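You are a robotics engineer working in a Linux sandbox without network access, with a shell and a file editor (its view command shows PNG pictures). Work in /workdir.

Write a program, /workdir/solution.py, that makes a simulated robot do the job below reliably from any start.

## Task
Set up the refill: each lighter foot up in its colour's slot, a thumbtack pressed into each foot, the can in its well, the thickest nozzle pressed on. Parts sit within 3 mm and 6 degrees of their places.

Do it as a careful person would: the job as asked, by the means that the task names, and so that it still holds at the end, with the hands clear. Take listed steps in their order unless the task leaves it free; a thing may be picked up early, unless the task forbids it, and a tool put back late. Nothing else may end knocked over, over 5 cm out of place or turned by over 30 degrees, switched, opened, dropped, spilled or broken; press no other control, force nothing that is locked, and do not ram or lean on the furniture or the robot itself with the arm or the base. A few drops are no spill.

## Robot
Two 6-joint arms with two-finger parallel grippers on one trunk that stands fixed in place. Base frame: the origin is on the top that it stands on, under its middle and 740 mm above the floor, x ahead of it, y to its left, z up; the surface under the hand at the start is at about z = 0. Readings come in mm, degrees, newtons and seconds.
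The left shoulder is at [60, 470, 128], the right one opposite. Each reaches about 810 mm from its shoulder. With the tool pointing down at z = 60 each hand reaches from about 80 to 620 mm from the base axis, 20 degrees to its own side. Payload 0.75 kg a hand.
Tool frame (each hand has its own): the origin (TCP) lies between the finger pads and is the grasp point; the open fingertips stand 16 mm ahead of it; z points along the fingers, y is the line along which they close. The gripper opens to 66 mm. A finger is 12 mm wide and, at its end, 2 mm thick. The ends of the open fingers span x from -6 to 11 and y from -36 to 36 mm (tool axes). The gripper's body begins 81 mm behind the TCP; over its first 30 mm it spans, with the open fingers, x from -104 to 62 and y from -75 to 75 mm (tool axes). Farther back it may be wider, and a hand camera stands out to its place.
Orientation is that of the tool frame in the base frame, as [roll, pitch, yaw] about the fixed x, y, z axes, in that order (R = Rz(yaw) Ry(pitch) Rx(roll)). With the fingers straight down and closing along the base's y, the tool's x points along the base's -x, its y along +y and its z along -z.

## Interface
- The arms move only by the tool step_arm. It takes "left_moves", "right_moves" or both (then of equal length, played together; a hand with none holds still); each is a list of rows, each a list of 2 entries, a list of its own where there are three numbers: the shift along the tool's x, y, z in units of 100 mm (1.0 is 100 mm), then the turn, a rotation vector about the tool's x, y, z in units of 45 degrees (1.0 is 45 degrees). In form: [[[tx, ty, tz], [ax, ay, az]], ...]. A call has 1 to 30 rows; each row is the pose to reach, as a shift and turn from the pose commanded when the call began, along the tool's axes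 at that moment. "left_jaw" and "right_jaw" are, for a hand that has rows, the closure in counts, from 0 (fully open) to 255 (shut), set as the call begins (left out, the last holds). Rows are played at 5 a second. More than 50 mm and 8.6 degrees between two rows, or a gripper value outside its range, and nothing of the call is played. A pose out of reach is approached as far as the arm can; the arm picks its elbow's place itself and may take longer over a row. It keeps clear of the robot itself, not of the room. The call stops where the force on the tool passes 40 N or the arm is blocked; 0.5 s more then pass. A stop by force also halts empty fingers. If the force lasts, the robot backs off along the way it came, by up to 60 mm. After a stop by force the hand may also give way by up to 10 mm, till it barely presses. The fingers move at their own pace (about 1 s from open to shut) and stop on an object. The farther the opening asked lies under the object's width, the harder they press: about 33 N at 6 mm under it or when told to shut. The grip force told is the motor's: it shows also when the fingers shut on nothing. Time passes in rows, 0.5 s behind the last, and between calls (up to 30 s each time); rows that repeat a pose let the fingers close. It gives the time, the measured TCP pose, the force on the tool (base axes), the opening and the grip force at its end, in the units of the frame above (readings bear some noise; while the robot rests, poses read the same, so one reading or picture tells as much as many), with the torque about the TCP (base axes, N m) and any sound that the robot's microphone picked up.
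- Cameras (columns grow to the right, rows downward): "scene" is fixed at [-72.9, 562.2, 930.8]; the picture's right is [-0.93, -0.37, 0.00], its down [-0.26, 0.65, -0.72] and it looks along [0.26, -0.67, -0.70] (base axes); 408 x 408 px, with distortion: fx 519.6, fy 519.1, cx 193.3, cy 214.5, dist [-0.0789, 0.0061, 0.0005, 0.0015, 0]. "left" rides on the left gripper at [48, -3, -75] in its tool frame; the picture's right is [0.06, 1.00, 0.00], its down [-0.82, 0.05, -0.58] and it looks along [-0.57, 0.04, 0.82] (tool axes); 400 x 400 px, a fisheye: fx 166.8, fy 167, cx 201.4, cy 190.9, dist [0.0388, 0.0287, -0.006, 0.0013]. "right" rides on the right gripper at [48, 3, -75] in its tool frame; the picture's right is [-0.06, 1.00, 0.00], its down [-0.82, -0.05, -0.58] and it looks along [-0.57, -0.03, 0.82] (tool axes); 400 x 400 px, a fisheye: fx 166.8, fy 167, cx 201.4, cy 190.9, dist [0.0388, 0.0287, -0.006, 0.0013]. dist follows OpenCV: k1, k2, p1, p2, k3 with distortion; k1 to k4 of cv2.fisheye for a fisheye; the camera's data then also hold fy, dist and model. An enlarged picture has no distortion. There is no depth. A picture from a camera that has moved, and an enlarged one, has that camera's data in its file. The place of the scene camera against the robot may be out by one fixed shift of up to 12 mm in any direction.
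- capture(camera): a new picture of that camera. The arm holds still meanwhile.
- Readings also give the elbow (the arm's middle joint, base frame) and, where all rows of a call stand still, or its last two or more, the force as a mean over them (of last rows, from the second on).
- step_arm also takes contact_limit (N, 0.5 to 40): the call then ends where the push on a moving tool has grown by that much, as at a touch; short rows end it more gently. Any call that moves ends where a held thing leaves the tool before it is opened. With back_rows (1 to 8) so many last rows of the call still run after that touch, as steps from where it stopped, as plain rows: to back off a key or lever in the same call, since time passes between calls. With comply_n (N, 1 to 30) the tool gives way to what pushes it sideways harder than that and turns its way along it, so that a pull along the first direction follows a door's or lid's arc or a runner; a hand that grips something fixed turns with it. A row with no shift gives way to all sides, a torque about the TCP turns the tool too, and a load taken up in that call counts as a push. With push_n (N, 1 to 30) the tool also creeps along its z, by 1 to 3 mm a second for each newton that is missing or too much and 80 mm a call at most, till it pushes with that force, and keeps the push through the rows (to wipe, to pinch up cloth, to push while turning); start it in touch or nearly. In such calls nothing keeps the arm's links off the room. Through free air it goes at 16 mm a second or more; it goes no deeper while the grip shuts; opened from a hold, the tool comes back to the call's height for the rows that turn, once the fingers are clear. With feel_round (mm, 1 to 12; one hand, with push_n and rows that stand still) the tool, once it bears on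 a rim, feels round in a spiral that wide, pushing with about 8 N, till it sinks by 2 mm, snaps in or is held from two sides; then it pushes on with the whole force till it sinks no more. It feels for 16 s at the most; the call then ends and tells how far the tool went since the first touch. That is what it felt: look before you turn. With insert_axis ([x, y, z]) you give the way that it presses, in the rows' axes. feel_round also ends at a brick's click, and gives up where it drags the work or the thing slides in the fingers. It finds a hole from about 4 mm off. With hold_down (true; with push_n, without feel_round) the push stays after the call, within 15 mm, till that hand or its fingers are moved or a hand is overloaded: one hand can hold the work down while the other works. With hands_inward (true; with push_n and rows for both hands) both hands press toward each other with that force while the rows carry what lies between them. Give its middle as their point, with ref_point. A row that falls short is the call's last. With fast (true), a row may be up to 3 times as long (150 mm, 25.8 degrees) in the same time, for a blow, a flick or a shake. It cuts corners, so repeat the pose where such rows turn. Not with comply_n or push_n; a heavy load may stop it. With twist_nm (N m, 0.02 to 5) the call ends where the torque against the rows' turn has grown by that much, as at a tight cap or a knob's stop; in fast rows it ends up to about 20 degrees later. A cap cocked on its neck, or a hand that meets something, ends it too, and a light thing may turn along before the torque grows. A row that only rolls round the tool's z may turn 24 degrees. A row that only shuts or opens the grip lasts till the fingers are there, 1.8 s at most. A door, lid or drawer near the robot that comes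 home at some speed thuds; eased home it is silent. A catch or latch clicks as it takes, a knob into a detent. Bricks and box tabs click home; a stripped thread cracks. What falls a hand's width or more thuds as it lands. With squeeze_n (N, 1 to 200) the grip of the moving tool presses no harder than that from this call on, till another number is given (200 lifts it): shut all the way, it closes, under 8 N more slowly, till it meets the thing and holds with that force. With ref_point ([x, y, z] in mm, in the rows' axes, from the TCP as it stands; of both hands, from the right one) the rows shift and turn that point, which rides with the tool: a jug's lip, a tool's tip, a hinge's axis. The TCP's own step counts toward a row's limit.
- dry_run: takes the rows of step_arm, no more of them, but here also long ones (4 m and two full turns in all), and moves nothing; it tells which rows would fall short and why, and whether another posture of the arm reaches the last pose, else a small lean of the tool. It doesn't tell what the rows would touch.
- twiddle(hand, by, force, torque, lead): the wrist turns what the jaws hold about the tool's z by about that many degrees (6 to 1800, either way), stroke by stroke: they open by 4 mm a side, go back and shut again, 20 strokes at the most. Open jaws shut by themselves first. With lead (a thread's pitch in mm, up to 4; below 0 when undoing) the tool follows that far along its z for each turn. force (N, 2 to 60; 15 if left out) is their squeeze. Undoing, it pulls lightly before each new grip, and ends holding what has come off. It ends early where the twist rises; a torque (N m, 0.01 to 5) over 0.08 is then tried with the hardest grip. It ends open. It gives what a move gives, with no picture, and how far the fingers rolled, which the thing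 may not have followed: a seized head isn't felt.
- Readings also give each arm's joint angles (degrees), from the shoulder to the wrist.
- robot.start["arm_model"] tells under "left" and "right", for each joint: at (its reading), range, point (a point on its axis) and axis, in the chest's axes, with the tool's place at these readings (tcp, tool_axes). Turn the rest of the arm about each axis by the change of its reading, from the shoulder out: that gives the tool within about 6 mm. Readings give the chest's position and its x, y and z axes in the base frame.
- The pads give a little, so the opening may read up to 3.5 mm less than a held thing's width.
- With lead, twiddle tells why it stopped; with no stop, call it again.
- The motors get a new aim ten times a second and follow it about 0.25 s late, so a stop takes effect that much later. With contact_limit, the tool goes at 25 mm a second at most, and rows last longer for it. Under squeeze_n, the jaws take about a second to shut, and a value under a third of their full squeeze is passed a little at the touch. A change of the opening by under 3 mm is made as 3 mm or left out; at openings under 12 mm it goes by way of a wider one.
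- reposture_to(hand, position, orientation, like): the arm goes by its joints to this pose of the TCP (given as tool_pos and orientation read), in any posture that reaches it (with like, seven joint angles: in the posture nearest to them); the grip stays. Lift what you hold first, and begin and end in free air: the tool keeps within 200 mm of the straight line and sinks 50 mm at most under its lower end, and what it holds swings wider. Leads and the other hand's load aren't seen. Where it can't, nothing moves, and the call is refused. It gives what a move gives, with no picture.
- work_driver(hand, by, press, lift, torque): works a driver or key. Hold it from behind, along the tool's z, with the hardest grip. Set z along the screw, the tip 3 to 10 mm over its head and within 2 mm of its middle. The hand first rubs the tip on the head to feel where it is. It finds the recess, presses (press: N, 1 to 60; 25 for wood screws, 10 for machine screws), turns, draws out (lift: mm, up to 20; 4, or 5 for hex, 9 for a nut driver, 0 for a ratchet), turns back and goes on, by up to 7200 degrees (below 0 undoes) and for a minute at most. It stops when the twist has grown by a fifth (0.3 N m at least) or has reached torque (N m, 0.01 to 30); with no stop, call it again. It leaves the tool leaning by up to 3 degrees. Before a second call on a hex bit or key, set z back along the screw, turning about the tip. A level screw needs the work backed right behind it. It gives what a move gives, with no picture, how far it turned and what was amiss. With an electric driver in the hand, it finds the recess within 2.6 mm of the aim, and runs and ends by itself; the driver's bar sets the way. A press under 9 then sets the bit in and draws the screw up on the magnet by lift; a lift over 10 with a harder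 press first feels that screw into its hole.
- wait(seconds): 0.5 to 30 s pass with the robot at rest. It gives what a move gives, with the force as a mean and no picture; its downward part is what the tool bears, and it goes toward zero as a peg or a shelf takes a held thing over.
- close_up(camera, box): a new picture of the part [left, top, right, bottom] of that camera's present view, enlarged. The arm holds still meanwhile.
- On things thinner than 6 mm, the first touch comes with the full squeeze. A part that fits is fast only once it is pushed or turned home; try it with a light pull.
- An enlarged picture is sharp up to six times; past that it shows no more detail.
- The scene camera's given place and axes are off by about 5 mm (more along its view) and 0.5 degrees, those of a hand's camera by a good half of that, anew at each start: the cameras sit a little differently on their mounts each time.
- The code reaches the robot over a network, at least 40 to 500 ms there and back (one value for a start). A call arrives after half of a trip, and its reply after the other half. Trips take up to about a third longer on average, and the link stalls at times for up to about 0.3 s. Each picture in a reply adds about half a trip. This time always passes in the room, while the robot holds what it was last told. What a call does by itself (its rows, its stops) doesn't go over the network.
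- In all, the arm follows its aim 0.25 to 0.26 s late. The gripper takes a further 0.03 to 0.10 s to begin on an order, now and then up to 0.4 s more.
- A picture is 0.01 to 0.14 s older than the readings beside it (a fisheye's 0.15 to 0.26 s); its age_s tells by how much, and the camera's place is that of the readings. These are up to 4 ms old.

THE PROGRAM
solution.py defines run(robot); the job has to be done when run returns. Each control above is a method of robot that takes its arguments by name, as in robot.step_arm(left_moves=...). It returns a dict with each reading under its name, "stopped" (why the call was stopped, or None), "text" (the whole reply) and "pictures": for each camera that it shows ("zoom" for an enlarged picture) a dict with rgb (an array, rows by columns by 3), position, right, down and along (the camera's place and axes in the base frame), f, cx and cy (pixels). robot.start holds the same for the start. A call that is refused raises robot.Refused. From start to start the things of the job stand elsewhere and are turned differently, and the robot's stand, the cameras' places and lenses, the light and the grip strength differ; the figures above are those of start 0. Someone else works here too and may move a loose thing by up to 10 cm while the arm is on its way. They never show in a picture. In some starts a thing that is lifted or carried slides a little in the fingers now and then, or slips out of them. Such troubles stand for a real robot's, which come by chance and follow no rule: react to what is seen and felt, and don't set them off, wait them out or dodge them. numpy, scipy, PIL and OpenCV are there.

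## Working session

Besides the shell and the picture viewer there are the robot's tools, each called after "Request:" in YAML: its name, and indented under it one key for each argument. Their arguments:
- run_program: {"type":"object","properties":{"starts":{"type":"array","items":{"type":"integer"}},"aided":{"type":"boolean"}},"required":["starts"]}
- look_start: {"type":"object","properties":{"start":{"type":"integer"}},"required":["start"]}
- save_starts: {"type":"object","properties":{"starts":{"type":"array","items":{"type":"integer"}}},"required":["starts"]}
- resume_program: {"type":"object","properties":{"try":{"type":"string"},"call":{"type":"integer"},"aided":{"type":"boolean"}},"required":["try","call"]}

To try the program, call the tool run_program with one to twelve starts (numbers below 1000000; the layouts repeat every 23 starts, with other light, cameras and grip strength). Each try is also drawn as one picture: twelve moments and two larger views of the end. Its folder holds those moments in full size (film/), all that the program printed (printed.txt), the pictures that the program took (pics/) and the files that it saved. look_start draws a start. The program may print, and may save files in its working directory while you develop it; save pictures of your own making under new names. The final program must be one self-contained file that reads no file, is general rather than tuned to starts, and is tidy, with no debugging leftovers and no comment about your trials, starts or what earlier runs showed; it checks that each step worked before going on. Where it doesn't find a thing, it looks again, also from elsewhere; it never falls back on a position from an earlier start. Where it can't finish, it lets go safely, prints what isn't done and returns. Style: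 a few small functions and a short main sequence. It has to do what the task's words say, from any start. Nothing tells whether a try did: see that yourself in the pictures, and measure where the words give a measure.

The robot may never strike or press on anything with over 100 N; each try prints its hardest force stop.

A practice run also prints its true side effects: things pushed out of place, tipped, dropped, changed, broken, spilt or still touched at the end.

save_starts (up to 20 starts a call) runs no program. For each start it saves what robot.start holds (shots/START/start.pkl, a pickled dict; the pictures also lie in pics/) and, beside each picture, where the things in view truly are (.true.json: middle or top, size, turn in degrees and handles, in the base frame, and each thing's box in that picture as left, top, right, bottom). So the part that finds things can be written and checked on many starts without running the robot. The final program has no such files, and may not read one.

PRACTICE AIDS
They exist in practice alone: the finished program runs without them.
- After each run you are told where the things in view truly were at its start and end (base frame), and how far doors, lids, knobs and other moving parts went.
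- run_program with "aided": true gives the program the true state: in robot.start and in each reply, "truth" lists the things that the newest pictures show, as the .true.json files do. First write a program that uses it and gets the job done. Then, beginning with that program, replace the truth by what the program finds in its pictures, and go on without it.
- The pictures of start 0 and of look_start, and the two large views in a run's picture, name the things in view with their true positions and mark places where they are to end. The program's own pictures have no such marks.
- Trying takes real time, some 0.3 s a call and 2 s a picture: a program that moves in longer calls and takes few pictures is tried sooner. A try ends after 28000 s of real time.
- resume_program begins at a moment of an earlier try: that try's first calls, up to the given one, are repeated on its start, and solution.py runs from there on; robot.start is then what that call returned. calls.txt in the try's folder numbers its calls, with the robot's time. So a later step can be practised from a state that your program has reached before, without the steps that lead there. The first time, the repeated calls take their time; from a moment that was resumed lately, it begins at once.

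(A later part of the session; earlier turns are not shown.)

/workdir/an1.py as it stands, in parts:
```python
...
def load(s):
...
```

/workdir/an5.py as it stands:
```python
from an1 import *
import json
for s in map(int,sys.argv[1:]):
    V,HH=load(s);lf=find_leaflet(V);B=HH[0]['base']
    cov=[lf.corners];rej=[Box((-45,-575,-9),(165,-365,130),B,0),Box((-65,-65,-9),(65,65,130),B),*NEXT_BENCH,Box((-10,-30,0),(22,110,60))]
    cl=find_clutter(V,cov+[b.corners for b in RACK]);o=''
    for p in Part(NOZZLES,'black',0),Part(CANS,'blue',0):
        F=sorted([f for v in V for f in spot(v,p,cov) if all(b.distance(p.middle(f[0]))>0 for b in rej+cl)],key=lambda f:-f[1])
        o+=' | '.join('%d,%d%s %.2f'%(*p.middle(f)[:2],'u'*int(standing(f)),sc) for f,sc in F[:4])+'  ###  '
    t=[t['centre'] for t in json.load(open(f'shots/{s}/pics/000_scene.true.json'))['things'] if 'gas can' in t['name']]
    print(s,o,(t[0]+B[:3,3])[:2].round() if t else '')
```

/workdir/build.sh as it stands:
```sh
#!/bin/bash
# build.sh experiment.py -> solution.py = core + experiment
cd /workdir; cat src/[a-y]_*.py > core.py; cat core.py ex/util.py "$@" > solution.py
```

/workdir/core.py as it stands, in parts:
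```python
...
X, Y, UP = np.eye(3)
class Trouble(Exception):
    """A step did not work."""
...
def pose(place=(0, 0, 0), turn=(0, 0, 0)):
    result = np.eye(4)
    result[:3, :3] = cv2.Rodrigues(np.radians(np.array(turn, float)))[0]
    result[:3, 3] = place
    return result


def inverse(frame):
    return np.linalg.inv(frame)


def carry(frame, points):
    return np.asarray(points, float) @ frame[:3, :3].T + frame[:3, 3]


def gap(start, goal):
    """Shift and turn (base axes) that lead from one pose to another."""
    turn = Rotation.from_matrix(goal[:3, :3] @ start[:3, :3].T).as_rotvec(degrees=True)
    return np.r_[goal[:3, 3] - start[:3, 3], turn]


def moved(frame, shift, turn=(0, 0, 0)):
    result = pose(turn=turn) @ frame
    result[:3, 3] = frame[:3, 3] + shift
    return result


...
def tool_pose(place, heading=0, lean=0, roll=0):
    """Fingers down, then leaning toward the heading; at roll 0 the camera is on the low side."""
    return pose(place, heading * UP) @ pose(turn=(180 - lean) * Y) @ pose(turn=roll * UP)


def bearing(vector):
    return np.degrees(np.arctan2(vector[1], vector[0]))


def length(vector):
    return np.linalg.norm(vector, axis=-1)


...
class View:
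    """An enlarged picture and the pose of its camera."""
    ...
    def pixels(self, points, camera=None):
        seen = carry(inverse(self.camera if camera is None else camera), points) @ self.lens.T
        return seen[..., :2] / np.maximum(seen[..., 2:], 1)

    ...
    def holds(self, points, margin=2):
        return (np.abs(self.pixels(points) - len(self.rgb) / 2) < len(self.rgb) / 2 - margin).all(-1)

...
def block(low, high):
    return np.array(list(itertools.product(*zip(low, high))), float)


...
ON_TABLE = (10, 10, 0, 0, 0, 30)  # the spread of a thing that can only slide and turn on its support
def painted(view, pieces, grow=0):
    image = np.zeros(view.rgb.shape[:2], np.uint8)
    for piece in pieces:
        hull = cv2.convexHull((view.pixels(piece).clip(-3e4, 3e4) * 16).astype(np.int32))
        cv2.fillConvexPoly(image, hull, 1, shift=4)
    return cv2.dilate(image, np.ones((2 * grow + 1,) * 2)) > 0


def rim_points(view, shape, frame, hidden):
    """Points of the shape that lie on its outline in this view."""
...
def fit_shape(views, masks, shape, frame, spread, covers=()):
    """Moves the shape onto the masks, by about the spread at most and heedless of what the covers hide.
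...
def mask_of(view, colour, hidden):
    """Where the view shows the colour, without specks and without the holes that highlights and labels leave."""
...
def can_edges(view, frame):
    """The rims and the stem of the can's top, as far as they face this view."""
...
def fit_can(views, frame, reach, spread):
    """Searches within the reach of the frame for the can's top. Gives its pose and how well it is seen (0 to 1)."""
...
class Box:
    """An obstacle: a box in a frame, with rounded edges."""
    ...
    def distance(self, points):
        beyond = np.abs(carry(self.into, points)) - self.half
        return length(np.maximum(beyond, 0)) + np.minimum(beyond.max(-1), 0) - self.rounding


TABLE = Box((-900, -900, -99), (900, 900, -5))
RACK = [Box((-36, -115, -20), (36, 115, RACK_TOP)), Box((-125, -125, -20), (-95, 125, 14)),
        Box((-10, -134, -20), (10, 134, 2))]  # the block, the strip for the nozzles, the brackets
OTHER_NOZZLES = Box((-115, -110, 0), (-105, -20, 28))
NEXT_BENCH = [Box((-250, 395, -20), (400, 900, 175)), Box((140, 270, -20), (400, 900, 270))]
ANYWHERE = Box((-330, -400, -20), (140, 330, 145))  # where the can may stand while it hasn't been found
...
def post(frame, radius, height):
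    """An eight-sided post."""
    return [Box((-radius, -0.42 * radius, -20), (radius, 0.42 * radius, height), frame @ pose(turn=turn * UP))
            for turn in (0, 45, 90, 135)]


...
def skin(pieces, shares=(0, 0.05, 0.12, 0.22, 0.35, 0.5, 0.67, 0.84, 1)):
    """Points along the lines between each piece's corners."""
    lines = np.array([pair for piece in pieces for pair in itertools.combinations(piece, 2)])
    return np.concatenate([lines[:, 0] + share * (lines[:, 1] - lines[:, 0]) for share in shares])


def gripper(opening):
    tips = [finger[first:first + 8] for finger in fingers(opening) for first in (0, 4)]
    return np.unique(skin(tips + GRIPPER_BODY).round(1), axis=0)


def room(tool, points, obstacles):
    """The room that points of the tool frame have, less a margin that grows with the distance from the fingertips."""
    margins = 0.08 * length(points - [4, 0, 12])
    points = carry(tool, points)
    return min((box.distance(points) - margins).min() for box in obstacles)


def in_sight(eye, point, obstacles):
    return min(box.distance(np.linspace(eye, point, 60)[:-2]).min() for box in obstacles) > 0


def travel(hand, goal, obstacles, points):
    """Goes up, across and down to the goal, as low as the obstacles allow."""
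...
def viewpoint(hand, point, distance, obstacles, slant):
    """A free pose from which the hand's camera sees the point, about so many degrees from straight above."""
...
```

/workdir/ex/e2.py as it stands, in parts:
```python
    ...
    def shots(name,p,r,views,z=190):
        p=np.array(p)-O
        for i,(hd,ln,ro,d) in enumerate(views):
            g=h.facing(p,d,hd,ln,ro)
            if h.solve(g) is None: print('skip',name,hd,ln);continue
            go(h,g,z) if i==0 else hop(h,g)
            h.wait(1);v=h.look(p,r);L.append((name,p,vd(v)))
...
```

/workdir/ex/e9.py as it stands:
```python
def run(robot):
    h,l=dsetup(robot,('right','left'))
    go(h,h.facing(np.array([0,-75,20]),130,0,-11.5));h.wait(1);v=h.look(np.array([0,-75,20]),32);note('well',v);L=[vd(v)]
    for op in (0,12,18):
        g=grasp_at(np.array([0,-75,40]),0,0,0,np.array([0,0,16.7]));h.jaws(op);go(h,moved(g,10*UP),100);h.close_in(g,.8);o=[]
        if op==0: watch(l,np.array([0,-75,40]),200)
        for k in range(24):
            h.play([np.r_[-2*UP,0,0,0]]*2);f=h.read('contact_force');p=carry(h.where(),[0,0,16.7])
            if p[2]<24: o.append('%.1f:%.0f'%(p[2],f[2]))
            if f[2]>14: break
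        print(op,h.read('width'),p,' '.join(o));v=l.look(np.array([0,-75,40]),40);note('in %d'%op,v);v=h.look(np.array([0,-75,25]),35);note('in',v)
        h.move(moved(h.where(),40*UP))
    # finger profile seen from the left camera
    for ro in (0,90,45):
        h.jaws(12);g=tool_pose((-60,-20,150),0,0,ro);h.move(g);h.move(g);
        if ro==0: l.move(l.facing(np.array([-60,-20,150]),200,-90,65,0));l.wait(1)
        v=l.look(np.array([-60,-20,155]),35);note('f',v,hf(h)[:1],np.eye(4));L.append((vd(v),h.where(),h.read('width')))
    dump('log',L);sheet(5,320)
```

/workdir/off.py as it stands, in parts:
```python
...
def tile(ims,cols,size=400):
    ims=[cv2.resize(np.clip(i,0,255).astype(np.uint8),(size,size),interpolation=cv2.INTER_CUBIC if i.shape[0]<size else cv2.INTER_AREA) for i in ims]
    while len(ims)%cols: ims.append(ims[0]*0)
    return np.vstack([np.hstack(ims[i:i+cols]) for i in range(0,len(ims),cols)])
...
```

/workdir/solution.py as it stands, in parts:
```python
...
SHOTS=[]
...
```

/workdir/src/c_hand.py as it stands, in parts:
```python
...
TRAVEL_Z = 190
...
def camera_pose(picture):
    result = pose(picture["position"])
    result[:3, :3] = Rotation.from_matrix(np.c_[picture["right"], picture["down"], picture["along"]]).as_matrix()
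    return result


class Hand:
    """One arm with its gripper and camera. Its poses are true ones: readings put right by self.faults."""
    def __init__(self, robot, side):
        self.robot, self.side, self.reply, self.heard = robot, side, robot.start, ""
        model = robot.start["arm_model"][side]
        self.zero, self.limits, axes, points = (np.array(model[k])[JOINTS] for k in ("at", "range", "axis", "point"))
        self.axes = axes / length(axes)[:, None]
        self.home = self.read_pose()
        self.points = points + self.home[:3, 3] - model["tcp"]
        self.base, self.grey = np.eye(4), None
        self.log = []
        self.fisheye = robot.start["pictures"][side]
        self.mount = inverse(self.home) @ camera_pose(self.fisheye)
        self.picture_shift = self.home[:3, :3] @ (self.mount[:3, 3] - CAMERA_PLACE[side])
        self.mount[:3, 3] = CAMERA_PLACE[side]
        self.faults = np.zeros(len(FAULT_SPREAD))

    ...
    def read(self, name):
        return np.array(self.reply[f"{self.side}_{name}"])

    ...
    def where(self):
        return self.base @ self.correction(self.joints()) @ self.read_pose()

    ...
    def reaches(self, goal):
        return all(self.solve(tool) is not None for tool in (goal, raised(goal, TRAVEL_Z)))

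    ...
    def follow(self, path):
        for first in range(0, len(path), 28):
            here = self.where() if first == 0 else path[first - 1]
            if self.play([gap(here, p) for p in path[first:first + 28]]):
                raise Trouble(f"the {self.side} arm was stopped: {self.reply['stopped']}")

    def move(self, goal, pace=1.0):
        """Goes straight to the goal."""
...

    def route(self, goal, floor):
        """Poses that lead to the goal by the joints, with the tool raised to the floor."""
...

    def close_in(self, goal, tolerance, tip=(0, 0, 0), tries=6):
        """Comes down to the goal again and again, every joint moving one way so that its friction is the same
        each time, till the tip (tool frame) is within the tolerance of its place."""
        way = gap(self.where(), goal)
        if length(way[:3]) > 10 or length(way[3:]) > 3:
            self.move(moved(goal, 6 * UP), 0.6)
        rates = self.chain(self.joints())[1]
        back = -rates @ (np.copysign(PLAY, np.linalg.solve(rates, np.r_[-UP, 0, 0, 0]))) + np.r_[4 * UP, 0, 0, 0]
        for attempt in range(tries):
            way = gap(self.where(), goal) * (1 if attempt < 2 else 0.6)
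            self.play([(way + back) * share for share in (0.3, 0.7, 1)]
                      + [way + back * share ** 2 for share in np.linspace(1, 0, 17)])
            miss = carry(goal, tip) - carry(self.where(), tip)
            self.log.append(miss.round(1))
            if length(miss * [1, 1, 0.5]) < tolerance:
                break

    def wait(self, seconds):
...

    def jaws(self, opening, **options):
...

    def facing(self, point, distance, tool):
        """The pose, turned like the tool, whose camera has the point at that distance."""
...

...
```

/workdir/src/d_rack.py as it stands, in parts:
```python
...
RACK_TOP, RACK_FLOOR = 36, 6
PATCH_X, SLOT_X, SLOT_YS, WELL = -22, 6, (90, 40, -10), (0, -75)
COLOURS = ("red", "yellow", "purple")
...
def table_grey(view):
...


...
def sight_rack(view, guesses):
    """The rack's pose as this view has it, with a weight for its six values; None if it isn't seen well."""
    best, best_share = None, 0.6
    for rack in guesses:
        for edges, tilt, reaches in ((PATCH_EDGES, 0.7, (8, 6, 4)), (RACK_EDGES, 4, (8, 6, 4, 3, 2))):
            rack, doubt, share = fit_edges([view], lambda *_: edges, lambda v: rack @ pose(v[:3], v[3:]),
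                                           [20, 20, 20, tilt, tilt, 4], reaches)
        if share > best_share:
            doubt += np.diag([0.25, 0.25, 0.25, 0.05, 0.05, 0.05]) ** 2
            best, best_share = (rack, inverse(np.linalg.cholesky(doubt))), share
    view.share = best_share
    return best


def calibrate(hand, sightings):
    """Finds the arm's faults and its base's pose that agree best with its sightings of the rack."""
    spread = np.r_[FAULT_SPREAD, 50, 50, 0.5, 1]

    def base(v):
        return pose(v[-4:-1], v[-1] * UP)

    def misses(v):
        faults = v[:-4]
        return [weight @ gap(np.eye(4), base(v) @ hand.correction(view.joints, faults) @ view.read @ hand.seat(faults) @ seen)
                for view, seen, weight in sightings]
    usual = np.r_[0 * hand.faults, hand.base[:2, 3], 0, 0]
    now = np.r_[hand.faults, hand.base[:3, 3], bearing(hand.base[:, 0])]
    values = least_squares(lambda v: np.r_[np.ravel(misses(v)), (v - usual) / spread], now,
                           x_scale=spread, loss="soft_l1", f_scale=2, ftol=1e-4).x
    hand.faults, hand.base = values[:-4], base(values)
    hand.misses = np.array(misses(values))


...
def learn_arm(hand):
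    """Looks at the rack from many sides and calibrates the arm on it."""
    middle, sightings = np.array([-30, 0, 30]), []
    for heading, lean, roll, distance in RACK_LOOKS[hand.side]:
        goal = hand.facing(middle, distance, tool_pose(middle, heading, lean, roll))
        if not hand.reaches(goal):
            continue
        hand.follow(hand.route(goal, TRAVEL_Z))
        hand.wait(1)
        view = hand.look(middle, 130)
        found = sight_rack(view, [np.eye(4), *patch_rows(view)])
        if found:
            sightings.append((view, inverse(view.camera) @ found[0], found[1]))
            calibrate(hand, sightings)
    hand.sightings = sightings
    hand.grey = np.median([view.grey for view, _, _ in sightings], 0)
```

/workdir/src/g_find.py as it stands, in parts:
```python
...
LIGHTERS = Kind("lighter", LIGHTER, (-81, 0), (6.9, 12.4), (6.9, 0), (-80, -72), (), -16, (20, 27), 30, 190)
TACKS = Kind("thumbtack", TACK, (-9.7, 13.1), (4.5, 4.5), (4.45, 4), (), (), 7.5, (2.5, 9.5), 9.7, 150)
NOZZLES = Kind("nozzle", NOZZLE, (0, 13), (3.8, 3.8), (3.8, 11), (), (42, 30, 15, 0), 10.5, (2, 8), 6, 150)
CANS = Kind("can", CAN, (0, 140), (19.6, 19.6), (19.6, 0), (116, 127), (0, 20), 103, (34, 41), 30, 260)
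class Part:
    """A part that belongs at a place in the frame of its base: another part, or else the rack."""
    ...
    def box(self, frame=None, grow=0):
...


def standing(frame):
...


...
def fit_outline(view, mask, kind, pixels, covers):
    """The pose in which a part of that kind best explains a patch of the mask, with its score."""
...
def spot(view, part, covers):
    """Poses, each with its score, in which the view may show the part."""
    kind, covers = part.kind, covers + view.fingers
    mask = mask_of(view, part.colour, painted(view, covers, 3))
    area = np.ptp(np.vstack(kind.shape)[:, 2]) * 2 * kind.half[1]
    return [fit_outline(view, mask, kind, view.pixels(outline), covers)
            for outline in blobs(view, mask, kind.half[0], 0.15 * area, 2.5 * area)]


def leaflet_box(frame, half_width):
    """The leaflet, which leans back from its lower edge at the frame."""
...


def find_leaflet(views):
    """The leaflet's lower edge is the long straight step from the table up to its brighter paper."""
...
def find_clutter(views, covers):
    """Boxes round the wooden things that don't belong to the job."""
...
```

```bash
cd /workdir; python - <<'E'
def sub(f,a,b,n=1):
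    s=open(f).read();assert a in s,(f,a);open(f,'w').write(s.replace(a,b,n))
sub('src/g_find.py','''    area = np.ptp(''','''    if kind is CANS:
        return [fit_outline(view, mask, kind, np.argwhere(mask)[:, ::-1], covers)] if mask.sum() > 200 else []
    area = np.ptp(''')
sub('src/d_rack.py','''    hand.sightings = sightings
''','''    if len(sightings) < 4:
        raise Trouble(f"the {hand.side} hand doesn't see the rack")
''')
sub('src/d_rack.py','''    view.share = best_share
''','')
sub('src/d_rack.py','''    hand.misses = np.array(misses(values))
''','')
sub('src/c_hand.py','''        self.log = []
''','')
sub('src/c_hand.py','''            self.log.append(miss.round(1))
''','')
E
cat > src/h_bench.py <<'E'


# ---------------------------------------------------------------- the bench, and what lies where on it

STATIONS = [(x, y, 45) for row, y in enumerate((-250, -90, 70, 230)) for x in (55, -95, -245)[::(-1) ** row]]
SURVEYS = [((0, 0, 0), 0), ((-50, 60, 0), 15), ((40, -60, 0), 30)]  # shift of the stations, slant of the looks
SLOTS = Box((-10, -30, 0), (22, 110, 60))


class Bench:
    """The two hands, the parts of the job and all else that is in their way."""

    def __init__(self, robot):
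        self.right, self.left = Hand(robot, "right"), Hand(robot, "left")
        self.lighters = [Part(LIGHTERS, colour, (SLOT_X, y, RACK_FLOOR + 81)) for colour, y in zip(COLOURS, SLOT_YS)][::-1]
        self.tacks = [Part(TACKS, "green", (0, 0, 0), lighter) for lighter in self.lighters]
        self.can = Part(CANS, "blue", (*WELL, RACK_FLOOR))
        self.nozzle = Part(NOZZLES, "black", (0, 0, 134), self.can)
        self.parts = [*self.lighters, *self.tacks, self.can, self.nozzle]
        self.furniture, self.leaflet = [OTHER_NOZZLES, *NEXT_BENCH], None

    def obstacles(self, *but):
        return [TABLE, *RACK, *self.furniture, self.leaflet or leaflet_box(pose(60 * X), 260),
                *(part.box() for part in self.parts if part.frame is not None and part not in but)]

    def go(self, hand, goal):
        """Brings the hand, and the part that it may hold, to the goal."""
        part, points = hand.part, gripper(hand.read("width"))
        if part:
            points = np.r_[points, skin([part.box(hand.held).corners])]
        travel(hand, goal, self.obstacles(part) + [ANYWHERE] * (self.can.frame is None), points)
        hand.resting = False

    def rest(self, hand):
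        if not hand.resting:
            self.go(hand, hand.base @ hand.home)
            hand.resting = True

    def use(self, hand):
        """Takes the other hand out of this one's way."""
        self.rest(self.left if hand is self.right else self.right)

    def look(self, point, distance, radius, slant=0):
        """A picture of the point by the handier hand; None if neither gets there."""
        for hand in (self.right, self.left)[::1 if point[1] < 170 else -1]:
            goal = viewpoint(hand, point, distance, self.obstacles(), slant)
            if goal is not None:
                self.use(hand)
                hand.jaws(66)
                self.go(hand, goal)
                hand.wait(1)
                return hand.look(point, radius)
        return None

    def sightings(self, part, views):
        """Where the views may show the part, each pose with its score, the likeliest first."""
        others = [other for other in self.parts if other.frame is not None and other is not part]
        covers = [self.leaflet.corners] + [other.box(grow=3).corners for other in others if other.seated]
        taken = [*self.furniture[1:], *(other.box(grow=4 if other.kind is not part.kind else 0) for other in others)]
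        taken += [SLOTS] * (part.kind is NOZZLES)
        fits = [fit for view in views for fit in spot(view, part, covers)
                if all(box.distance(part.middle(fit[0])) > 0 for box in taken)]
        return sorted(fits, key=lambda fit: -fit[1])


def survey(bench, shift, slant):
    """Looks over the whole bench and notes for each loose part where it may be."""
    loose = [part for part in (bench.can, *bench.lighters, *bench.tacks, bench.nozzle) if not part.seated]
    for part in loose:
        part.frame = None
    views = [view for view in (bench.look(np.add(station, shift), 270, 130, slant) for station in STATIONS) if view]
    if bench.leaflet is None:
        bench.leaflet = find_leaflet(views) or leaflet_box(pose(120 * X), 260)
        bench.furniture += find_clutter(views, [box.corners for box in (bench.leaflet, *RACK)])
    for part in loose:
        part.hints = []
        for frame, score in bench.sightings(part, views):
            if (score > 0.4 or part.kind is CANS) and all(length(part.middle(frame) - part.middle(h)) > 15 for h in part.hints):
                part.hints.append(frame)
        if part.kind is CANS:
            confirm(bench, part)
        elif part.hints:
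            part.frame = part.hints[0]


def refit(views, part, frame, spread, covers=()):
    """The part's pose near the frame, and how well it is seen."""
    if part.kind is CANS and standing(frame) and views[0].scale < 0.35:
        frame, share = fit_can(views, frame, 2 * spread[0], np.minimum(spread, 3))
        return frame, share + 0.25
    covers = [*covers, *(finger for view in views for finger in view.fingers)]
    masks = [mask_of(view, part.colour, painted(view, covers, 3)) for view in views]
    return fit_shape(views, masks, part.kind.shape, frame, spread, covers)


def confirm(bench, part):
    """Takes close looks at the places where the part may be, till one of them shows it."""
    kind = part.kind
    while part.hints:
        hint = part.hints.pop(0)
        part.frame = None
        view = bench.look(part.middle(hint), kind.near + 20, 30 + np.ptp(kind.ends) / 2, 35 if kind is CANS else 0)
        frame, score = (bench.sightings(part, [view]) + [(None, 0)])[0] if view else (None, 0)
        if kind is CANS and score > 0.3 and standing(frame):
            view = bench.look(carry(frame, 122 * UP), 190, 45, 25)
            frame, score = refit([view], part, frame, ON_TABLE) if view else (None, 0)
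        if score > 0.68:
            part.frame, part.hints = frame, [frame]
            return True
    part.frame = None
    return False


def find(bench, part):
    for shift, slant in SURVEYS:
        if confirm(bench, part):
            return
        survey(bench, shift, slant)
    if not confirm(bench, part):
        raise Trouble(f"the {part.name} is nowhere to be seen")
E
cat > src/i_grasp.py <<'E'


# ---------------------------------------------------------------- picking up and putting down

PAD = np.array([(x, 0, 16.7 - back) for back in np.arange(0, 40, 0.5)
                for x in np.linspace(-1.2 - 0.475 * back, 8.9 + 0.266 * back, 15)])
SPARE_SPOTS = np.array([(x, y, 0) for x in range(-260, 70, 20) for y in range(-280, 260, 20)], float)
WORK_ZONE = Box((-160, -140, -20), (300, 300, 300))  # what the hands need round the rack


class Grasp(NamedTuple):
    hand: Hand
    held: np.ndarray  # the part in the tool frame
    opening: float


def pinch(point, depth, heading=0, lean=0, roll=0):
    """The tool pose with the point amid the pads and their lowest corner by the depth under it."""
    pad = carry(tool_pose(point, heading, lean, roll), PAD)
    middle = pad[np.abs(pad[:, 2] - pad[:, 2].min() - depth) < 0.6].mean(0)
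    return tool_pose(2 * point - middle, heading, lean, roll)


def grasps(part, frame, hands):
    """Ways to take the part, the handiest first."""
    kind, point = part.kind, carry(frame, part.kind.grip * UP)
    if standing(frame):
        ways = [(pinch(point, 6.5, heading, lean), 2 * kind.half[1])
                for lean in kind.leans for heading in sorted(range(-180, 180, 20), key=abs)]
    else:
        level, down, middle = frame[2, 3] - kind.rest[0], bearing(-frame[:3, 2]), part.middle(frame)
        leans = [(lean, roll) for roll in (180, 0) for lean in (40, 30, 20, 10, 0)]
        ways = [(pinch(point, point[2] - level, down + turn, *lean), 2 * kind.half[1]) for turn in (0, 180) for lean in leans]
        ways += [(pinch(middle, middle[2] - level, down + turn, *lean), np.ptp(kind.ends)) for turn in (90, 270) for lean in leans]
    return [Grasp(hand, inverse(tool) @ frame, min(width + slack, 66))
            for slack in (15, 7) for hand in hands for tool, width in ways if width < 50]


def look_point(part, frame):
    return carry(frame, 122 * UP) if part.kind is CANS and standing(frame) else carry(frame, np.vstack(part.kind.shape).mean(0))


def hover_pose(part, frame, grasp):
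    """From here, turned as for the grasp, the hand takes its last look."""
    return grasp.hand.facing(look_point(part, frame), min(part.kind.near, 190), frame @ inverse(grasp.held))


def workable(part, frame, grasp, obstacles, least=1):
    """Whether the hand can look at the part in this frame and come down on it with that much room."""
    tool, hover, points = frame @ inverse(grasp.held), hover_pose(part, frame, grasp), gripper(grasp.opening)
    return (all(room(stop, points, obstacles) > least for stop in (tool, moved(tool, 20 * UP), moved(tool, 45 * UP), hover))
            and in_sight(carry(hover, grasp.hand.mount[:3, 3]), look_point(part, frame), obstacles)
            and grasp.hand.reaches(tool) and grasp.hand.reaches(hover))


def seating(bench, part, held):
    """The part's goal, turned about its axis so that the right hand can bring it there; None if it can't."""
    goals = [part.goal() @ pose(turn=turn * UP) for turn in range(0, 360, 180 if part.kind is LIGHTERS else 15)]
    tools = [goal @ inverse(held) for goal in goals]
    if tools[0][2, 0] > 0.1 or abs(tools[0][2, 1]) > 0.3:
        return None
    for tool in sorted(tools, key=lambda tool: abs(bearing(tool[:3, 2] - tool[:3, 0])))[:7]:
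        if room(tool, gripper(2 * part.kind.half[1] + 15), bench.obstacles(part, part.base)) > 1 and bench.right.reaches(tool):
            return tool @ held
    return None


def final_grasp(bench, part, frame, obstacles):
    """A grasp in which the right hand can take the part straight to its place."""
    return next((grasp for grasp in grasps(part, frame, [bench.right])
                 if workable(part, frame, grasp, obstacles) and seating(bench, part, grasp.held) is not None), None)


def any_grasp(bench, part, obstacles, least):
    ways = grasps(part, part.frame, (bench.right, bench.left))
    ways.sort(key=lambda grasp: round((part.frame @ inverse(grasp.held))[2, 2], 1))
    return next((grasp for grasp in ways if workable(part, part.frame, grasp, obstacles, least)), None)


def spare_place(bench, part, frame, grasp):
    """A free place to which the hand can take the part, and from which the right hand can take it on."""
    obstacles, reach = bench.obstacles(part), np.ptp(part.kind.ends) / 2 + 30
    parking = part.kind is CANS and standing(frame) and not all(tack.done for tack in bench.tacks)
    free = np.min([box.distance(SPARE_SPOTS + 5 * UP) - reach for box in obstacles[1:]], 0)
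    if parking:
        free = np.minimum(free, WORK_ZONE.distance(SPARE_SPOTS) - 20)
    costs = length(SPARE_SPOTS - part.middle(frame)) - 20 * np.minimum(free, 0)
    for spot_, heading in itertools.product(SPARE_SPOTS[np.argsort(costs)[:40]], (0, 45, -45, 90, -90, 135, 180)):
        turn = heading - (0 if standing(frame) else bearing(-frame[:3, 2]))
        place = moved(frame, np.zeros(3), turn * UP)
        place = moved(place, (spot_ - part.middle(place)) * [1, 1, 0] + (part.kind.rest[0] * (not standing(frame)) - place[2, 3]) * UP)
        if (workable(part, place, grasp, obstacles)
                and (parking or workable(part, place, grasps(part, place, [bench.right])[0], obstacles))):
            return place
    raise Trouble(f"there is no free place for the {part.name}")


def holding(hand, part):
    low, high = part.kind.widths
    return low < hand.read("width") < max(high, min(np.ptp(part.kind.ends), 25)) + 1


def pick(bench, part, grasp):
    hand = grasp.hand
    bench.use(hand)
    hand.jaws(66)
    bench.go(hand, hover_pose(part, part.frame, grasp))
    hand.wait(1)
    view = hand.look(look_point(part, part.frame), 45 if part.kind is CANS and standing(part.frame) else 12 + np.ptp(part.kind.ends) / 2)
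    frame, score = refit([view], part, part.frame, ON_TABLE)
    if score < 0.6 or not workable(part, frame, grasp, bench.obstacles(part), -5):
        raise Trouble(f"the {part.name} isn't where it was")
    tool = frame @ inverse(grasp.held)
    hand.jaws(grasp.opening)
    hand.move(moved(tool, 45 * UP))
    hand.move(moved(tool, 15 * UP), 0.6)
    hand.close_in(moved(tool, 4 * UP), 0.8 if grasp.opening < 30 else 1.5)
    hand.move(moved(tool, -UP), 0.3)
    hand.jaws(0)
    hand.part, hand.held = part, moved(grasp.held, (inverse(hand.where()) @ frame - grasp.held)[:3, 3] * [1, 0, 1])
    part.frame, part.hints = frame, [frame]
    hand.move(moved(hand.where(), 45 * UP), 0.6)
    if not holding(hand, part):
        raise Trouble(f"the {part.name} isn't in the hand")


def release(hand, width):
    """Opens the fingers a little and draws them back."""
    hand.jaws(width + 16)
    hand.part = None
    tool = hand.where()
    hand.move(moved(tool, 20 * (UP - tool[:3, 2])), 0.6)


def put_down(bench, hand, opening):
    part = hand.part
    place = spare_place(bench, part, part.frame, Grasp(hand, hand.held, opening))
    tool = place @ inverse(hand.held)
    bench.go(hand, moved(tool, 25 * UP))
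    hand.move(moved(tool, 8 * UP), 0.6)
    hand.move(moved(tool, -UP), 0.3)
    part.frame, part.hints = place, [place]
    release(hand, opening - 16)


def shift(bench, part, grasp):
    pick(bench, part, grasp)
    put_down(bench, grasp.hand, grasp.opening)


def fetch(bench, part):
    """Takes the part into the right hand. Where it lies awkwardly, it or its neighbour is laid elsewhere first."""
    for _ in range(4):
        find(bench, part)
        obstacles = bench.obstacles(part)
        grasp = final_grasp(bench, part, part.frame, obstacles)
        if grasp:
            return pick(bench, part, grasp)
        grasp = any_grasp(bench, part, obstacles, 1)
        neighbour = None if grasp else next((other for other in bench.parts if other.frame is not None and not other.seated
                                             and other is not part and any_grasp(bench, part, bench.obstacles(part, other), 1)), None)
        if neighbour:
            clear_away(bench, neighbour)
        else:
            clear_away(bench, part, False)
    raise Trouble(f"the {part.name} can't be gripped")


def clear_away(bench, part, look=True):
    if look:
        find(bench, part)
    grasp = next(filter(None, (any_grasp(bench, part, bench.obstacles(part), least) for least in (6, 1, -1, -3))), None)
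    if grasp is None:
        raise Trouble(f"the {part.name} can't be gripped")
    shift(bench, part, grasp)
E
cat > src/j_seat.py <<'E'


# ---------------------------------------------------------------- putting a part into its place

def watch(bench, point):
    """Brings the left camera to where it sees the point from the side."""
    hand, side = bench.left, tool_pose(point, -90, 53)
    goals = [hand.facing(point, distance, side) for distance in range(220, 400, 30)]
    bench.go(hand, next((goal for goal in goals if hand.reaches(goal)), goals[-1]))


def measure(bench, part, frame, spread):
    """The part's pose near the frame as both hands' cameras see it, and how well they do."""
    kind = part.kind
    point, radius = {"lighter": (-30, 55), "can": (122, 30)}.get(kind.name, (5, 18))
    if kind is CANS and bench.right.part is part:
        point, radius = 70, 85
    views = [hand.look(carry(frame, point * UP), radius) for hand in (bench.right, bench.left)]
    covers = [other.box(grow=1).corners for other in bench.parts if other.frame is not None and other.seated
              and other is not part and other is not part.base and other.frame[1, 3] > frame[1, 3] + 20]
    if kind is LIGHTERS:
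        covers.append(block((-33, part.place[1] - 16, 0), (15, part.place[1] + 16, RACK_TOP + 2)))
    return refit(views, part, frame, spread, covers)


def aim(bench, part, goal):
    """Brings the held part just over its goal, by the cameras. Gives the goal as they see it."""
    hand, kind = bench.right, part.kind
    bench.go(hand, moved(goal, (kind.entry + 14) * UP) @ inverse(hand.held))
    watch(bench, carry(goal, max(0, kind.ends[1] - 40) * UP))
    bench.left.wait(1)
    hand.wait(0.5)
    if part.base:
        frame, score = measure(bench, part.base, part.base.frame, (2, 2, 2, 2, 2, 0.01))
        if score < 0.6:
            raise Trouble(f"the {part.base.name} isn't in its place")
        goal = moved(goal, carry(frame, part.place) - goal[:3, 3])
    over, tolerance = moved(goal, (kind.entry + 3) * UP), 0.5 if part.base else 0.9
    for attempt in range(4):
        fits = [measure(bench, part, hand.where() @ hand.held, (3, 1.5, 3, 3, 12, 0.01))]
        frame, score = fits[0]
        if score < 0.55 or not holding(hand, part):
            raise Trouble(f"the {part.name} doesn't sit well in the hand")
        hand.held = inverse(hand.where()) @ frame
        end = kind.ends[0] * UP
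        if length((carry(frame, end) - carry(over, end)) * [1, 1, 0.3]) < 1.5 * tolerance and frame[2, 2] > 0.996:
            break
        hand.close_in(over @ inverse(hand.held), tolerance, carry(hand.held, end), 8)
    return goal


def push(hand, tool, force):
    """Goes down to the tool pose and beyond, till it meets the force or something snaps home. Gives the way left."""
    hand.heard, rest = "", np.clip(hand.read("contact_force")[2], 0, 5)
    for _ in range(30):
        way = gap(hand.where(), tool) * 0.5
        way[2] = np.clip(way[2], -5, -1.5)
        if hand.play([way / 2, way]) or hand.heard or hand.read("contact_force")[2] - rest > force or gap(hand.where(), tool)[2] > 4:
            break
    return -gap(hand.where(), tool)[2]


def insert(bench, part):
    hand, kind = bench.right, part.kind
    for _ in range(3):
        goal = seating(bench, part, hand.held)
        if goal is None:
            break
        goal = aim(bench, part, goal)
        left = push(hand, goal @ inverse(hand.held), 20 if part.base else 9)
        if left < kind.entry * 0.6 and holding(hand, part):
            part.frame, part.seated = goal, True
            return release(hand, 2 * kind.half[1])
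        hand.move(moved(hand.where(), 15 * UP), 0.5)
    raise Trouble(f"the {part.name} doesn't go in")


def inspect(bench, part):
    """Looks at the seated part from above and from the side. Gives its shift and turn from its goal."""
    hand, top = bench.right, look_point(part, part.frame) if part.kind is not LIGHTERS else part.frame[:3, 3]
    hand.jaws(66)
    bench.go(hand, hand.facing(top, 160, tool_pose(top, 0, 0 if part.kind is LIGHTERS else 30)))
    hand.wait(1)
    frame, score = measure(bench, part, part.frame, (2, 2, 3, 4, 4, 8 if part.kind is LIGHTERS else 0.01))
    if score < 0.55:
        part.seated, part.frame, part.hints = False, None, []
        raise Trouble(f"the {part.name} hasn't stayed in its place")
    part.frame = frame
    miss = gap(part.goal(), frame)
    lean = np.degrees(np.arcsin(frame[:2, 2]))
    turn = (bearing(frame[:3, 0]) + 90) % 180 - 90 if part.kind is LIGHTERS else 0
    return miss[:3], np.r_[lean, turn]


def settle(bench, part):
    """Grips the seated part from straight above, squares it and pushes it home."""
    hand, kind, goal = bench.right, part.kind, part.goal()
    bench.rest(bench.left)
    point = (carry(part.frame, kind.grip * UP) + carry(goal, kind.grip * UP)) / 2
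    point[2] = part.frame[2, 3] + (kind.grip if kind is not LIGHTERS else -4)
    tool = pinch(point, 4.5, 90 if kind is LIGHTERS else 0)
    hand.jaws(2 * kind.half[0] + 16)
    bench.go(hand, moved(tool, 45 * UP))
    hand.move(moved(tool, 15 * UP), 0.6)
    hand.close_in(tool, 0.7)
    hand.jaws(0)
    push(hand, moved(tool, (goal[2, 3] - part.frame[2, 3]) * UP), 32 if part.base else 4)
    release(hand, 2 * kind.half[0])
    watch(bench, carry(goal, max(0, kind.ends[1] - 40) * UP))


def finish(bench, part):
    """Sees to it that the part sits home and square."""
    pressed = part.base is None or bool(bench.right.heard)
    for _ in range(3):
        shift, turn = inspect(bench, part)
        if pressed and length(shift) < 2.2 and np.abs(turn).max() < (3.5 if part.base is None else 6):
            part.done = True
            return
        settle(bench, part)
        pressed = True
    shift, turn = inspect(bench, part)
    part.done = length(shift) < 3 and np.abs(turn).max() < 6
E
cat > src/k_main.py <<'E'


# ---------------------------------------------------------------- the job

def let_go(bench):
    """Lays down what a hand still holds."""
    for hand in (bench.right, bench.left):
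        hand.wait(0.5)
        if hand.part and holding(hand, hand.part):
            bench.use(hand)
            put_down(bench, hand, hand.read("width") + 12)
        elif hand.part:
            hand.part = None


def install(bench, part):
    for _ in range(5):
        try:
            let_go(bench)
            if not bench.can.seated and part is not bench.can and WORK_ZONE.distance(bench.can.middle()) < 0:
                clear_away(bench, bench.can)
            if not part.seated:
                fetch(bench, part)
                insert(bench, part)
            return finish(bench, part)
        except Trouble as trouble:
            print(f"Trying again: {trouble}.")


def prepare(bench):
    for hand in (bench.right, bench.left):
        hand.base = bench.right.base if hand is bench.left else pose((-330, 170, 0))
        learn_arm(hand)
        hand.follow(hand.route(hand.base @ hand.home, TRAVEL_Z))


def job(bench):
    base = bench.right.base
    bench.furniture += post(base @ pose((60, -470, 0)), 103, 22) + post(base @ pose((60, -470, 0)), 70, 200) + post(base, 58, 900)
    survey(bench, *SURVEYS[0])
    for part in bench.parts:
        if part.base is None or part.base.done:
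            install(bench, part)
    let_go(bench)
    bench.rest(bench.left)
    bench.rest(bench.right)
    print("Not done:", [part.name for part in bench.parts if not part.done])
E
sed -i 's/        self.base, self.grey = np.eye(4), None/        self.base, self.grey, self.resting = np.eye(4), None, True\n        self.part = self.held = None  # the part that it holds, and its pose in the tool frame/' src/c_hand.py
cat > ex/util.py <<'E'


# ---- dev harness
import pickle,time,sys,os,traceback
np.set_printoptions(precision=1,suppress=True,linewidth=200)
LOG=open('log.txt','w');SHOTS=[];B=[None];DEPTH=[0];VIEWS=[]
def save(name,im): cv2.imwrite(name+'.png',np.ascontiguousarray(im[:,:,::-1]))
def dump(name,obj): pickle.dump(obj,open(name+'.pkl','wb'))
def now(): return max(h.reply['time_s'] for h in (B[0].right,B[0].left))
NCALL=[0]
def log(*a): print('%4.0f #%d'%(now(),NCALL[0]),' '*DEPTH[0],*a,file=LOG,flush=True)
def fr(F): return 'None' if F is None else '%s %s'%(F[:3,3],'tilt%s yaw%.0f'%(np.degrees(np.arcsin(F[:2,2].clip(-1,1))),bearing(F[:3,0])) if standing(F) else 'down%.0f'%bearing(-F[:3,2]))
def tl(T): return '%s head%.0f lean%.0f roll%s'%(T[:3,3].round(),bearing(T[:3,2]-1e-3*T[:3,0]),np.degrees(np.arccos(-T[2,2])),'0' if T[2,0]<0 else '180')
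def txt(x):
    if isinstance(x,Part): return x.name
    if isinstance(x,Hand): return x.side
    if isinstance(x,Grasp): return '<%s open%.0f>'%(x.hand.side,x.opening)
    if isinstance(x,np.ndarray): return fr(x) if x.shape==(4,4) else str(x)
    if isinstance(x,tuple): return ' '.join(map(txt,x))
    if isinstance(x,float): return '%.2f'%x
    return str(x) if isinstance(x,(int,str,bool)) or x is None else ''
def trace(name,after=None):
    f=globals()[name]
    def g(*a,**k):
        log(name,*[t for t in map(txt,a) if t]);DEPTH[0]+=1;t=time.process_time()
        try:
            r=f(*a,**k)
            if r is not None or after: log('=',txt(r),after(r,*a) if after else '')
            return r
        except Trouble as e:
            if not hasattr(e,'seen'): e.seen=1;log('!!',e)
            raise
        finally: DEPTH[0]-=1
    globals()[name]=g
def note(tag,v,pts=(),covers=()):
    im=np.clip(v.rgb*(170./np.mean(v.grey)),0,255).astype(np.uint8).copy()
    cv2.drawContours(im,cv2.findContours(painted(v,covers,3).astype(np.uint8),0,1)[0],-1,(0,120,255),1)
    for p in (v.pixels(pts) if len(pts) else ()): cv2.circle(im,tuple((p.clip(-999,999)*16).astype(int)),14,(255,0,255),-1,16,4)
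    if v.camera[2,1]>0: im=im[::-1,::-1].copy()
    cv2.putText(im,'%d %s'%(len(SHOTS),tag),(4,22),0,.75,(0,0,0),5);cv2.putText(im,'%d %s'%(len(SHOTS),tag),(4,22),0,.75,(255,255,0),2)
    os.makedirs('n',exist_ok=True) if 0 else None;SHOTS.append(im)
_refit=refit
def refit(views,part,frame,spread,covers=()):
    F,sc=_refit(views,part,frame,spread,covers);C=[*covers,*(f for v in views for f in v.fingers)]
    log('refit@%d'%len(SHOTS),part.name,fr(F),'%.2f'%sc,'moved',gap(frame,F))
    VIEWS.append((len(SHOTS),[dict(v.__dict__) for v in views],part.kind.name,part.colour,frame,spread,covers,F,sc))
    for v in views:
        pts=can_edges(v,F)[:,0] if part.kind is CANS and standing(frame) and views[0].scale<.35 else rim_points(v,part.kind.shape,F,painted(v,C,3))
        note('%s %.2f'%(part.kind.name[:7],sc),v,carry(F,pts),C)
    return F,sc
_sight=Bench.sightings
def sightings(self,part,views):
    R=_sight(self,part,views)
    if len(views)==1:
        v=views[0];log('spot@%d'%len(SHOTS),[fr(F)+' %.2f'%s for F,s in R[:3]]);VIEWS.append((len(SHOTS),[dict(v.__dict__)],part.kind.name,part.colour))
        note('spot %.2f'%(R[0][1] if R else 0),v,carry(R[0][0],rim_points(v,part.kind.shape,R[0][0],painted(v,v.fingers,3))) if R else (),v.fingers)
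    elif part.kind is NOZZLES:
        VIEWS.append((len(SHOTS),[dict(v.__dict__) for v in views],'survey'))
    return R
Bench.sightings=sightings
_call=Hand.call
def call(self,control,**k):
    r=_call(self,control,**k);NCALL[0]+=1
    if r.get('stopped') or r.get('heard'): log('**',self.side,r.get('stopped'),r.get('heard'),self.where()[:3,3],self.read('contact_force'))
    return r
Hand.call=call
_look=Hand.look
def look(self,*a): NCALL[0]+=1;return _look(self,*a)
Hand.look=look
_ci=Hand.close_in
def close_in(self,goal,tolerance,tip=(0,0,0),tries=6):
    n=NCALL[0];_ci(self,goal,tolerance,tip,tries);log('close_in',NCALL[0]-n,carry(goal,tip)-carry(self.where(),tip),gap(self.where(),goal)[3:])
Hand.close_in=close_in
_push=push
def push(hand,tool,force):
    o=[];p=hand.play
    def play(*a,**k):
        r=p(*a,**k);g=gap(tool,hand.where());o.append('%.1f:%.0f'%(g[2],hand.read('contact_force')[2]));return r
    hand.play=play
    try: r=_push(hand,tool,force)
    finally: del hand.play
    log('push',' '.join(o),'lat',gap(tool,hand.where())[:2],'F',hand.read('contact_force'),'w',hand.read('width'));return r
for n in 'install','clear_away','insert','settle','inspect','spare_place','put_down': trace(n)
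trace('survey',lambda r,b,*a:'\n'+'\n'.join('       %s: %s'%(p.name,' | '.join(fr(h) for h in p.hints[:3])) for p in b.parts if not p.seated))
trace('pick',lambda r,b,p,g:'%s w%.1f'%(tl(p.frame@inverse(g.held)),g.hand.read('width')))
def dbench(robot):
    b=B[0]=Bench(robot);key='_'.join(str(x) for x in robot.start['pictures']['right']['position'])
    fs=[f'/workdir/cache/{h.side}_{key}.pkl' for h in (b.right,b.left)]
    if all(map(os.path.exists,fs)):
        for h,f in zip((b.right,b.left),fs): h.faults,h.base=pickle.load(open(f,'rb'));h.grey=table_grey(View(robot.start['pictures'][h.side],np.eye(4)))
    else:
        prepare(b)
        for h,f in zip((b.right,b.left),fs): pickle.dump((h.faults,h.base),open(f,'wb'))
    return b
def wrap(f):
    def run(robot):
        t=time.time()
        try: f(robot)
        except Exception: traceback.print_exc(file=LOG);print(traceback.format_exc()[-300:])
        finally:
            log('end real %.0f cpu %.0f'%(time.time()-t,time.process_time()));LOG.flush();dump('shots',[cv2.imencode('.jpg',s,[1,92])[1] for s in SHOTS]);dump('views',VIEWS)
    return run
E
cat > ex/full.py <<'E'
@wrap
def run(robot): job(dbench(robot))
E
cat > sh.py <<'E'
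# sh.py rundir a-b c d ... -> tmp/a.png
import sys,glob,os
from off import *
def rundir(s): return sorted(glob.glob(f'runs/*_start{s}'))[-1] if '/' not in s else s
if __name__=='__main__':
    S=pickle.load(open(rundir(sys.argv[1])+'/shots.pkl','rb'));I=[]
    for a in sys.argv[2:]:
        p=a.split('-');I+=range(int(p[0]),int(p[-1])+1)
    ims=[cv2.imdecode(S[i],1) for i in I if i<len(S)];n=len(ims)
    cols=4 if n<=12 else 6 if n<=24 else 8
    save('tmp/a.png',tile(ims,min(cols,n),{4:360,6:250,8:190}[cols]))
E
./build.sh ex/full.py; python -c "import core"; python an5.py 0 2 5 7 8 10 11 16 19 2>&1 | grep -v -i warn | cut -d'#' -f4-
```

```text
  -60,15u 0.42 | -79,2u 0.26 | -48,-7u 0.05  ###   [-74.  12.]
  75,-42u 0.38  ###   [ 73. -54.]
  -64,-124u 0.64 | -56,-112u 0.59 | -42,-136u 0.48  ###   [ -54. -122.]
  56,32u 0.70  ###   [51. 40.]
  -1,259u 0.11  ###   [  5. 255.]
  -61,202u 0.62 | -81,181u 0.59 | -101,201u 0.53 | -48,176u 0.26  ###   [-72. 193.]
  64,-54u 0.26 | 63,-118u 0.24  ###   [ 67. -84.]
  -64,-29u 0.66 | -55,-35u 0.52 | -48,-28u 0.51 | -68,-44u 0.08  ###   [-74. -36.]
  -241,103u 0.82 | -225,99u 0.65 | -204,124u 0.13  ###   [-243.  101.]
```

Request:
run_program:
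  starts: [1]

```text
start 1: the program ran to its end; ended at 625 s after 366 calls; force stops 0; side effects: rf lighter red is still touched; picture: runs/026_start1/film.png
truly, at the start (base frame, mm): empty lighter middle [199.0, -361.0, 7.0], turned -25.0 degrees; empty lighter middle [286.0, -357.0, 7.0], turned -6.0 degrees; empty lighter middle [422.0, -429.0, 7.0], turned -3.0 degrees; small gas can middle [424.0, -152.0, 70.0], turned -13.0 degrees; thumbtack middle [266.0, -7.0, 4.0], turned -141.0 degrees; thumbtack middle [213.0, -46.0, 4.0], turned -86.0 degrees; burner tube middle [335.0, 295.0, 104.0], turned -90.0 degrees; wind shield middle [335.0, 295.0, 109.0], turned -90.0 degrees; scrap tray middle [265.0, 455.0, 9.0], turned -90.0 degrees; bench burner middle [335.0, 295.0, 38.0], turned -90.0 degrees; burner leaflet middle [614.0, 325.0, 133.0], turned -90.0 degrees; thin adapter nozzle middle [245.0, -270.0, 20.0], turned -90.0 degrees; refill leaflet middle [613.0, -229.0, 133.0], turned -87.0 degrees; middling adapter nozzle middle [245.0, -190.0, 20.0], turned -90.0 degrees; sooty jet middle [295.0, 165.0, 21.0], turned -90.0 degrees; new jet middle [255.0, 165.0, 21.0], turned -90.0 degrees
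truly, at the end (base frame, mm): empty lighter middle [361.0, -125.0, 47.0], turned 93.0 degrees; empty lighter middle [361.0, -174.0, 47.0], turned 93.0 degrees; empty lighter middle [360.0, -76.0, 71.0], turned 97.0 degrees; small gas can middle [113.0, -145.0, 70.0], turned -13.0 degrees; thumbtack middle [266.0, -7.0, 4.0], turned -141.0 degrees; thumbtack middle [438.0, -343.0, 4.0], turned -92.0 degrees; burner tube middle [335.0, 295.0, 104.0], turned -90.0 degrees; wind shield middle [335.0, 295.0, 109.0], turned -90.0 degrees; sooty jet middle [295.0, 165.0, 21.0], turned -90.0 degrees; new jet middle [255.0, 165.0, 21.0], turned -90.0 degrees; scrap tray middle [265.0, 455.0, 9.0], turned -90.0 degrees; refill leaflet middle [613.0, -229.0, 133.0], turned -87.0 degrees; bench burner middle [335.0, 295.0, 38.0], turned -90.0 degrees; burner leaflet middle [614.0, 325.0, 133.0], turned -90.0 degrees
Trying again: the red lighter doesn't go in.
Trying again: there is no free place for the red lighter.
Trying again: there is no free place for the red lighter.
Trying again: there is no free place for the red lighter.
Trying again: there is no free place for the red lighter.
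Trying again: there is no free place for the red lighter.
Trying again: there is no free place for the red lighter.
Trying again: there is no free place for the red lighter.
Trying again: there is no free place for the red lighter.
Trying again: there is no free place for the red lighter.
Trying again: there is no free place for the red lighter.
Trying again: there is no free place for the red lighter.
Trying again: there is no free place for the red lighter.
Trying again: there is no free place for the red lighter.
Trying again: there is no free place for the red lighter.
Trying again: there is no free place for the red lighter.
Trying again: there is no free place for the red lighter.
Trying again: there is no free place for the red lighter.
Trying again: there is no free place for the red lighter.
Trying again: there is no free place for the red lighter.
 spare_place(bench, part, part.frame, Grasp(hand, hand.held, opening))
  File "solution.py", line 1255, in g
    r=f(*a,**k)
  File "solution.py", line 978, in spare_place
    raise Trouble(f"there is no free place for the {part.name}")
<run_path>.Trouble: there is no free place for the red lighter
```

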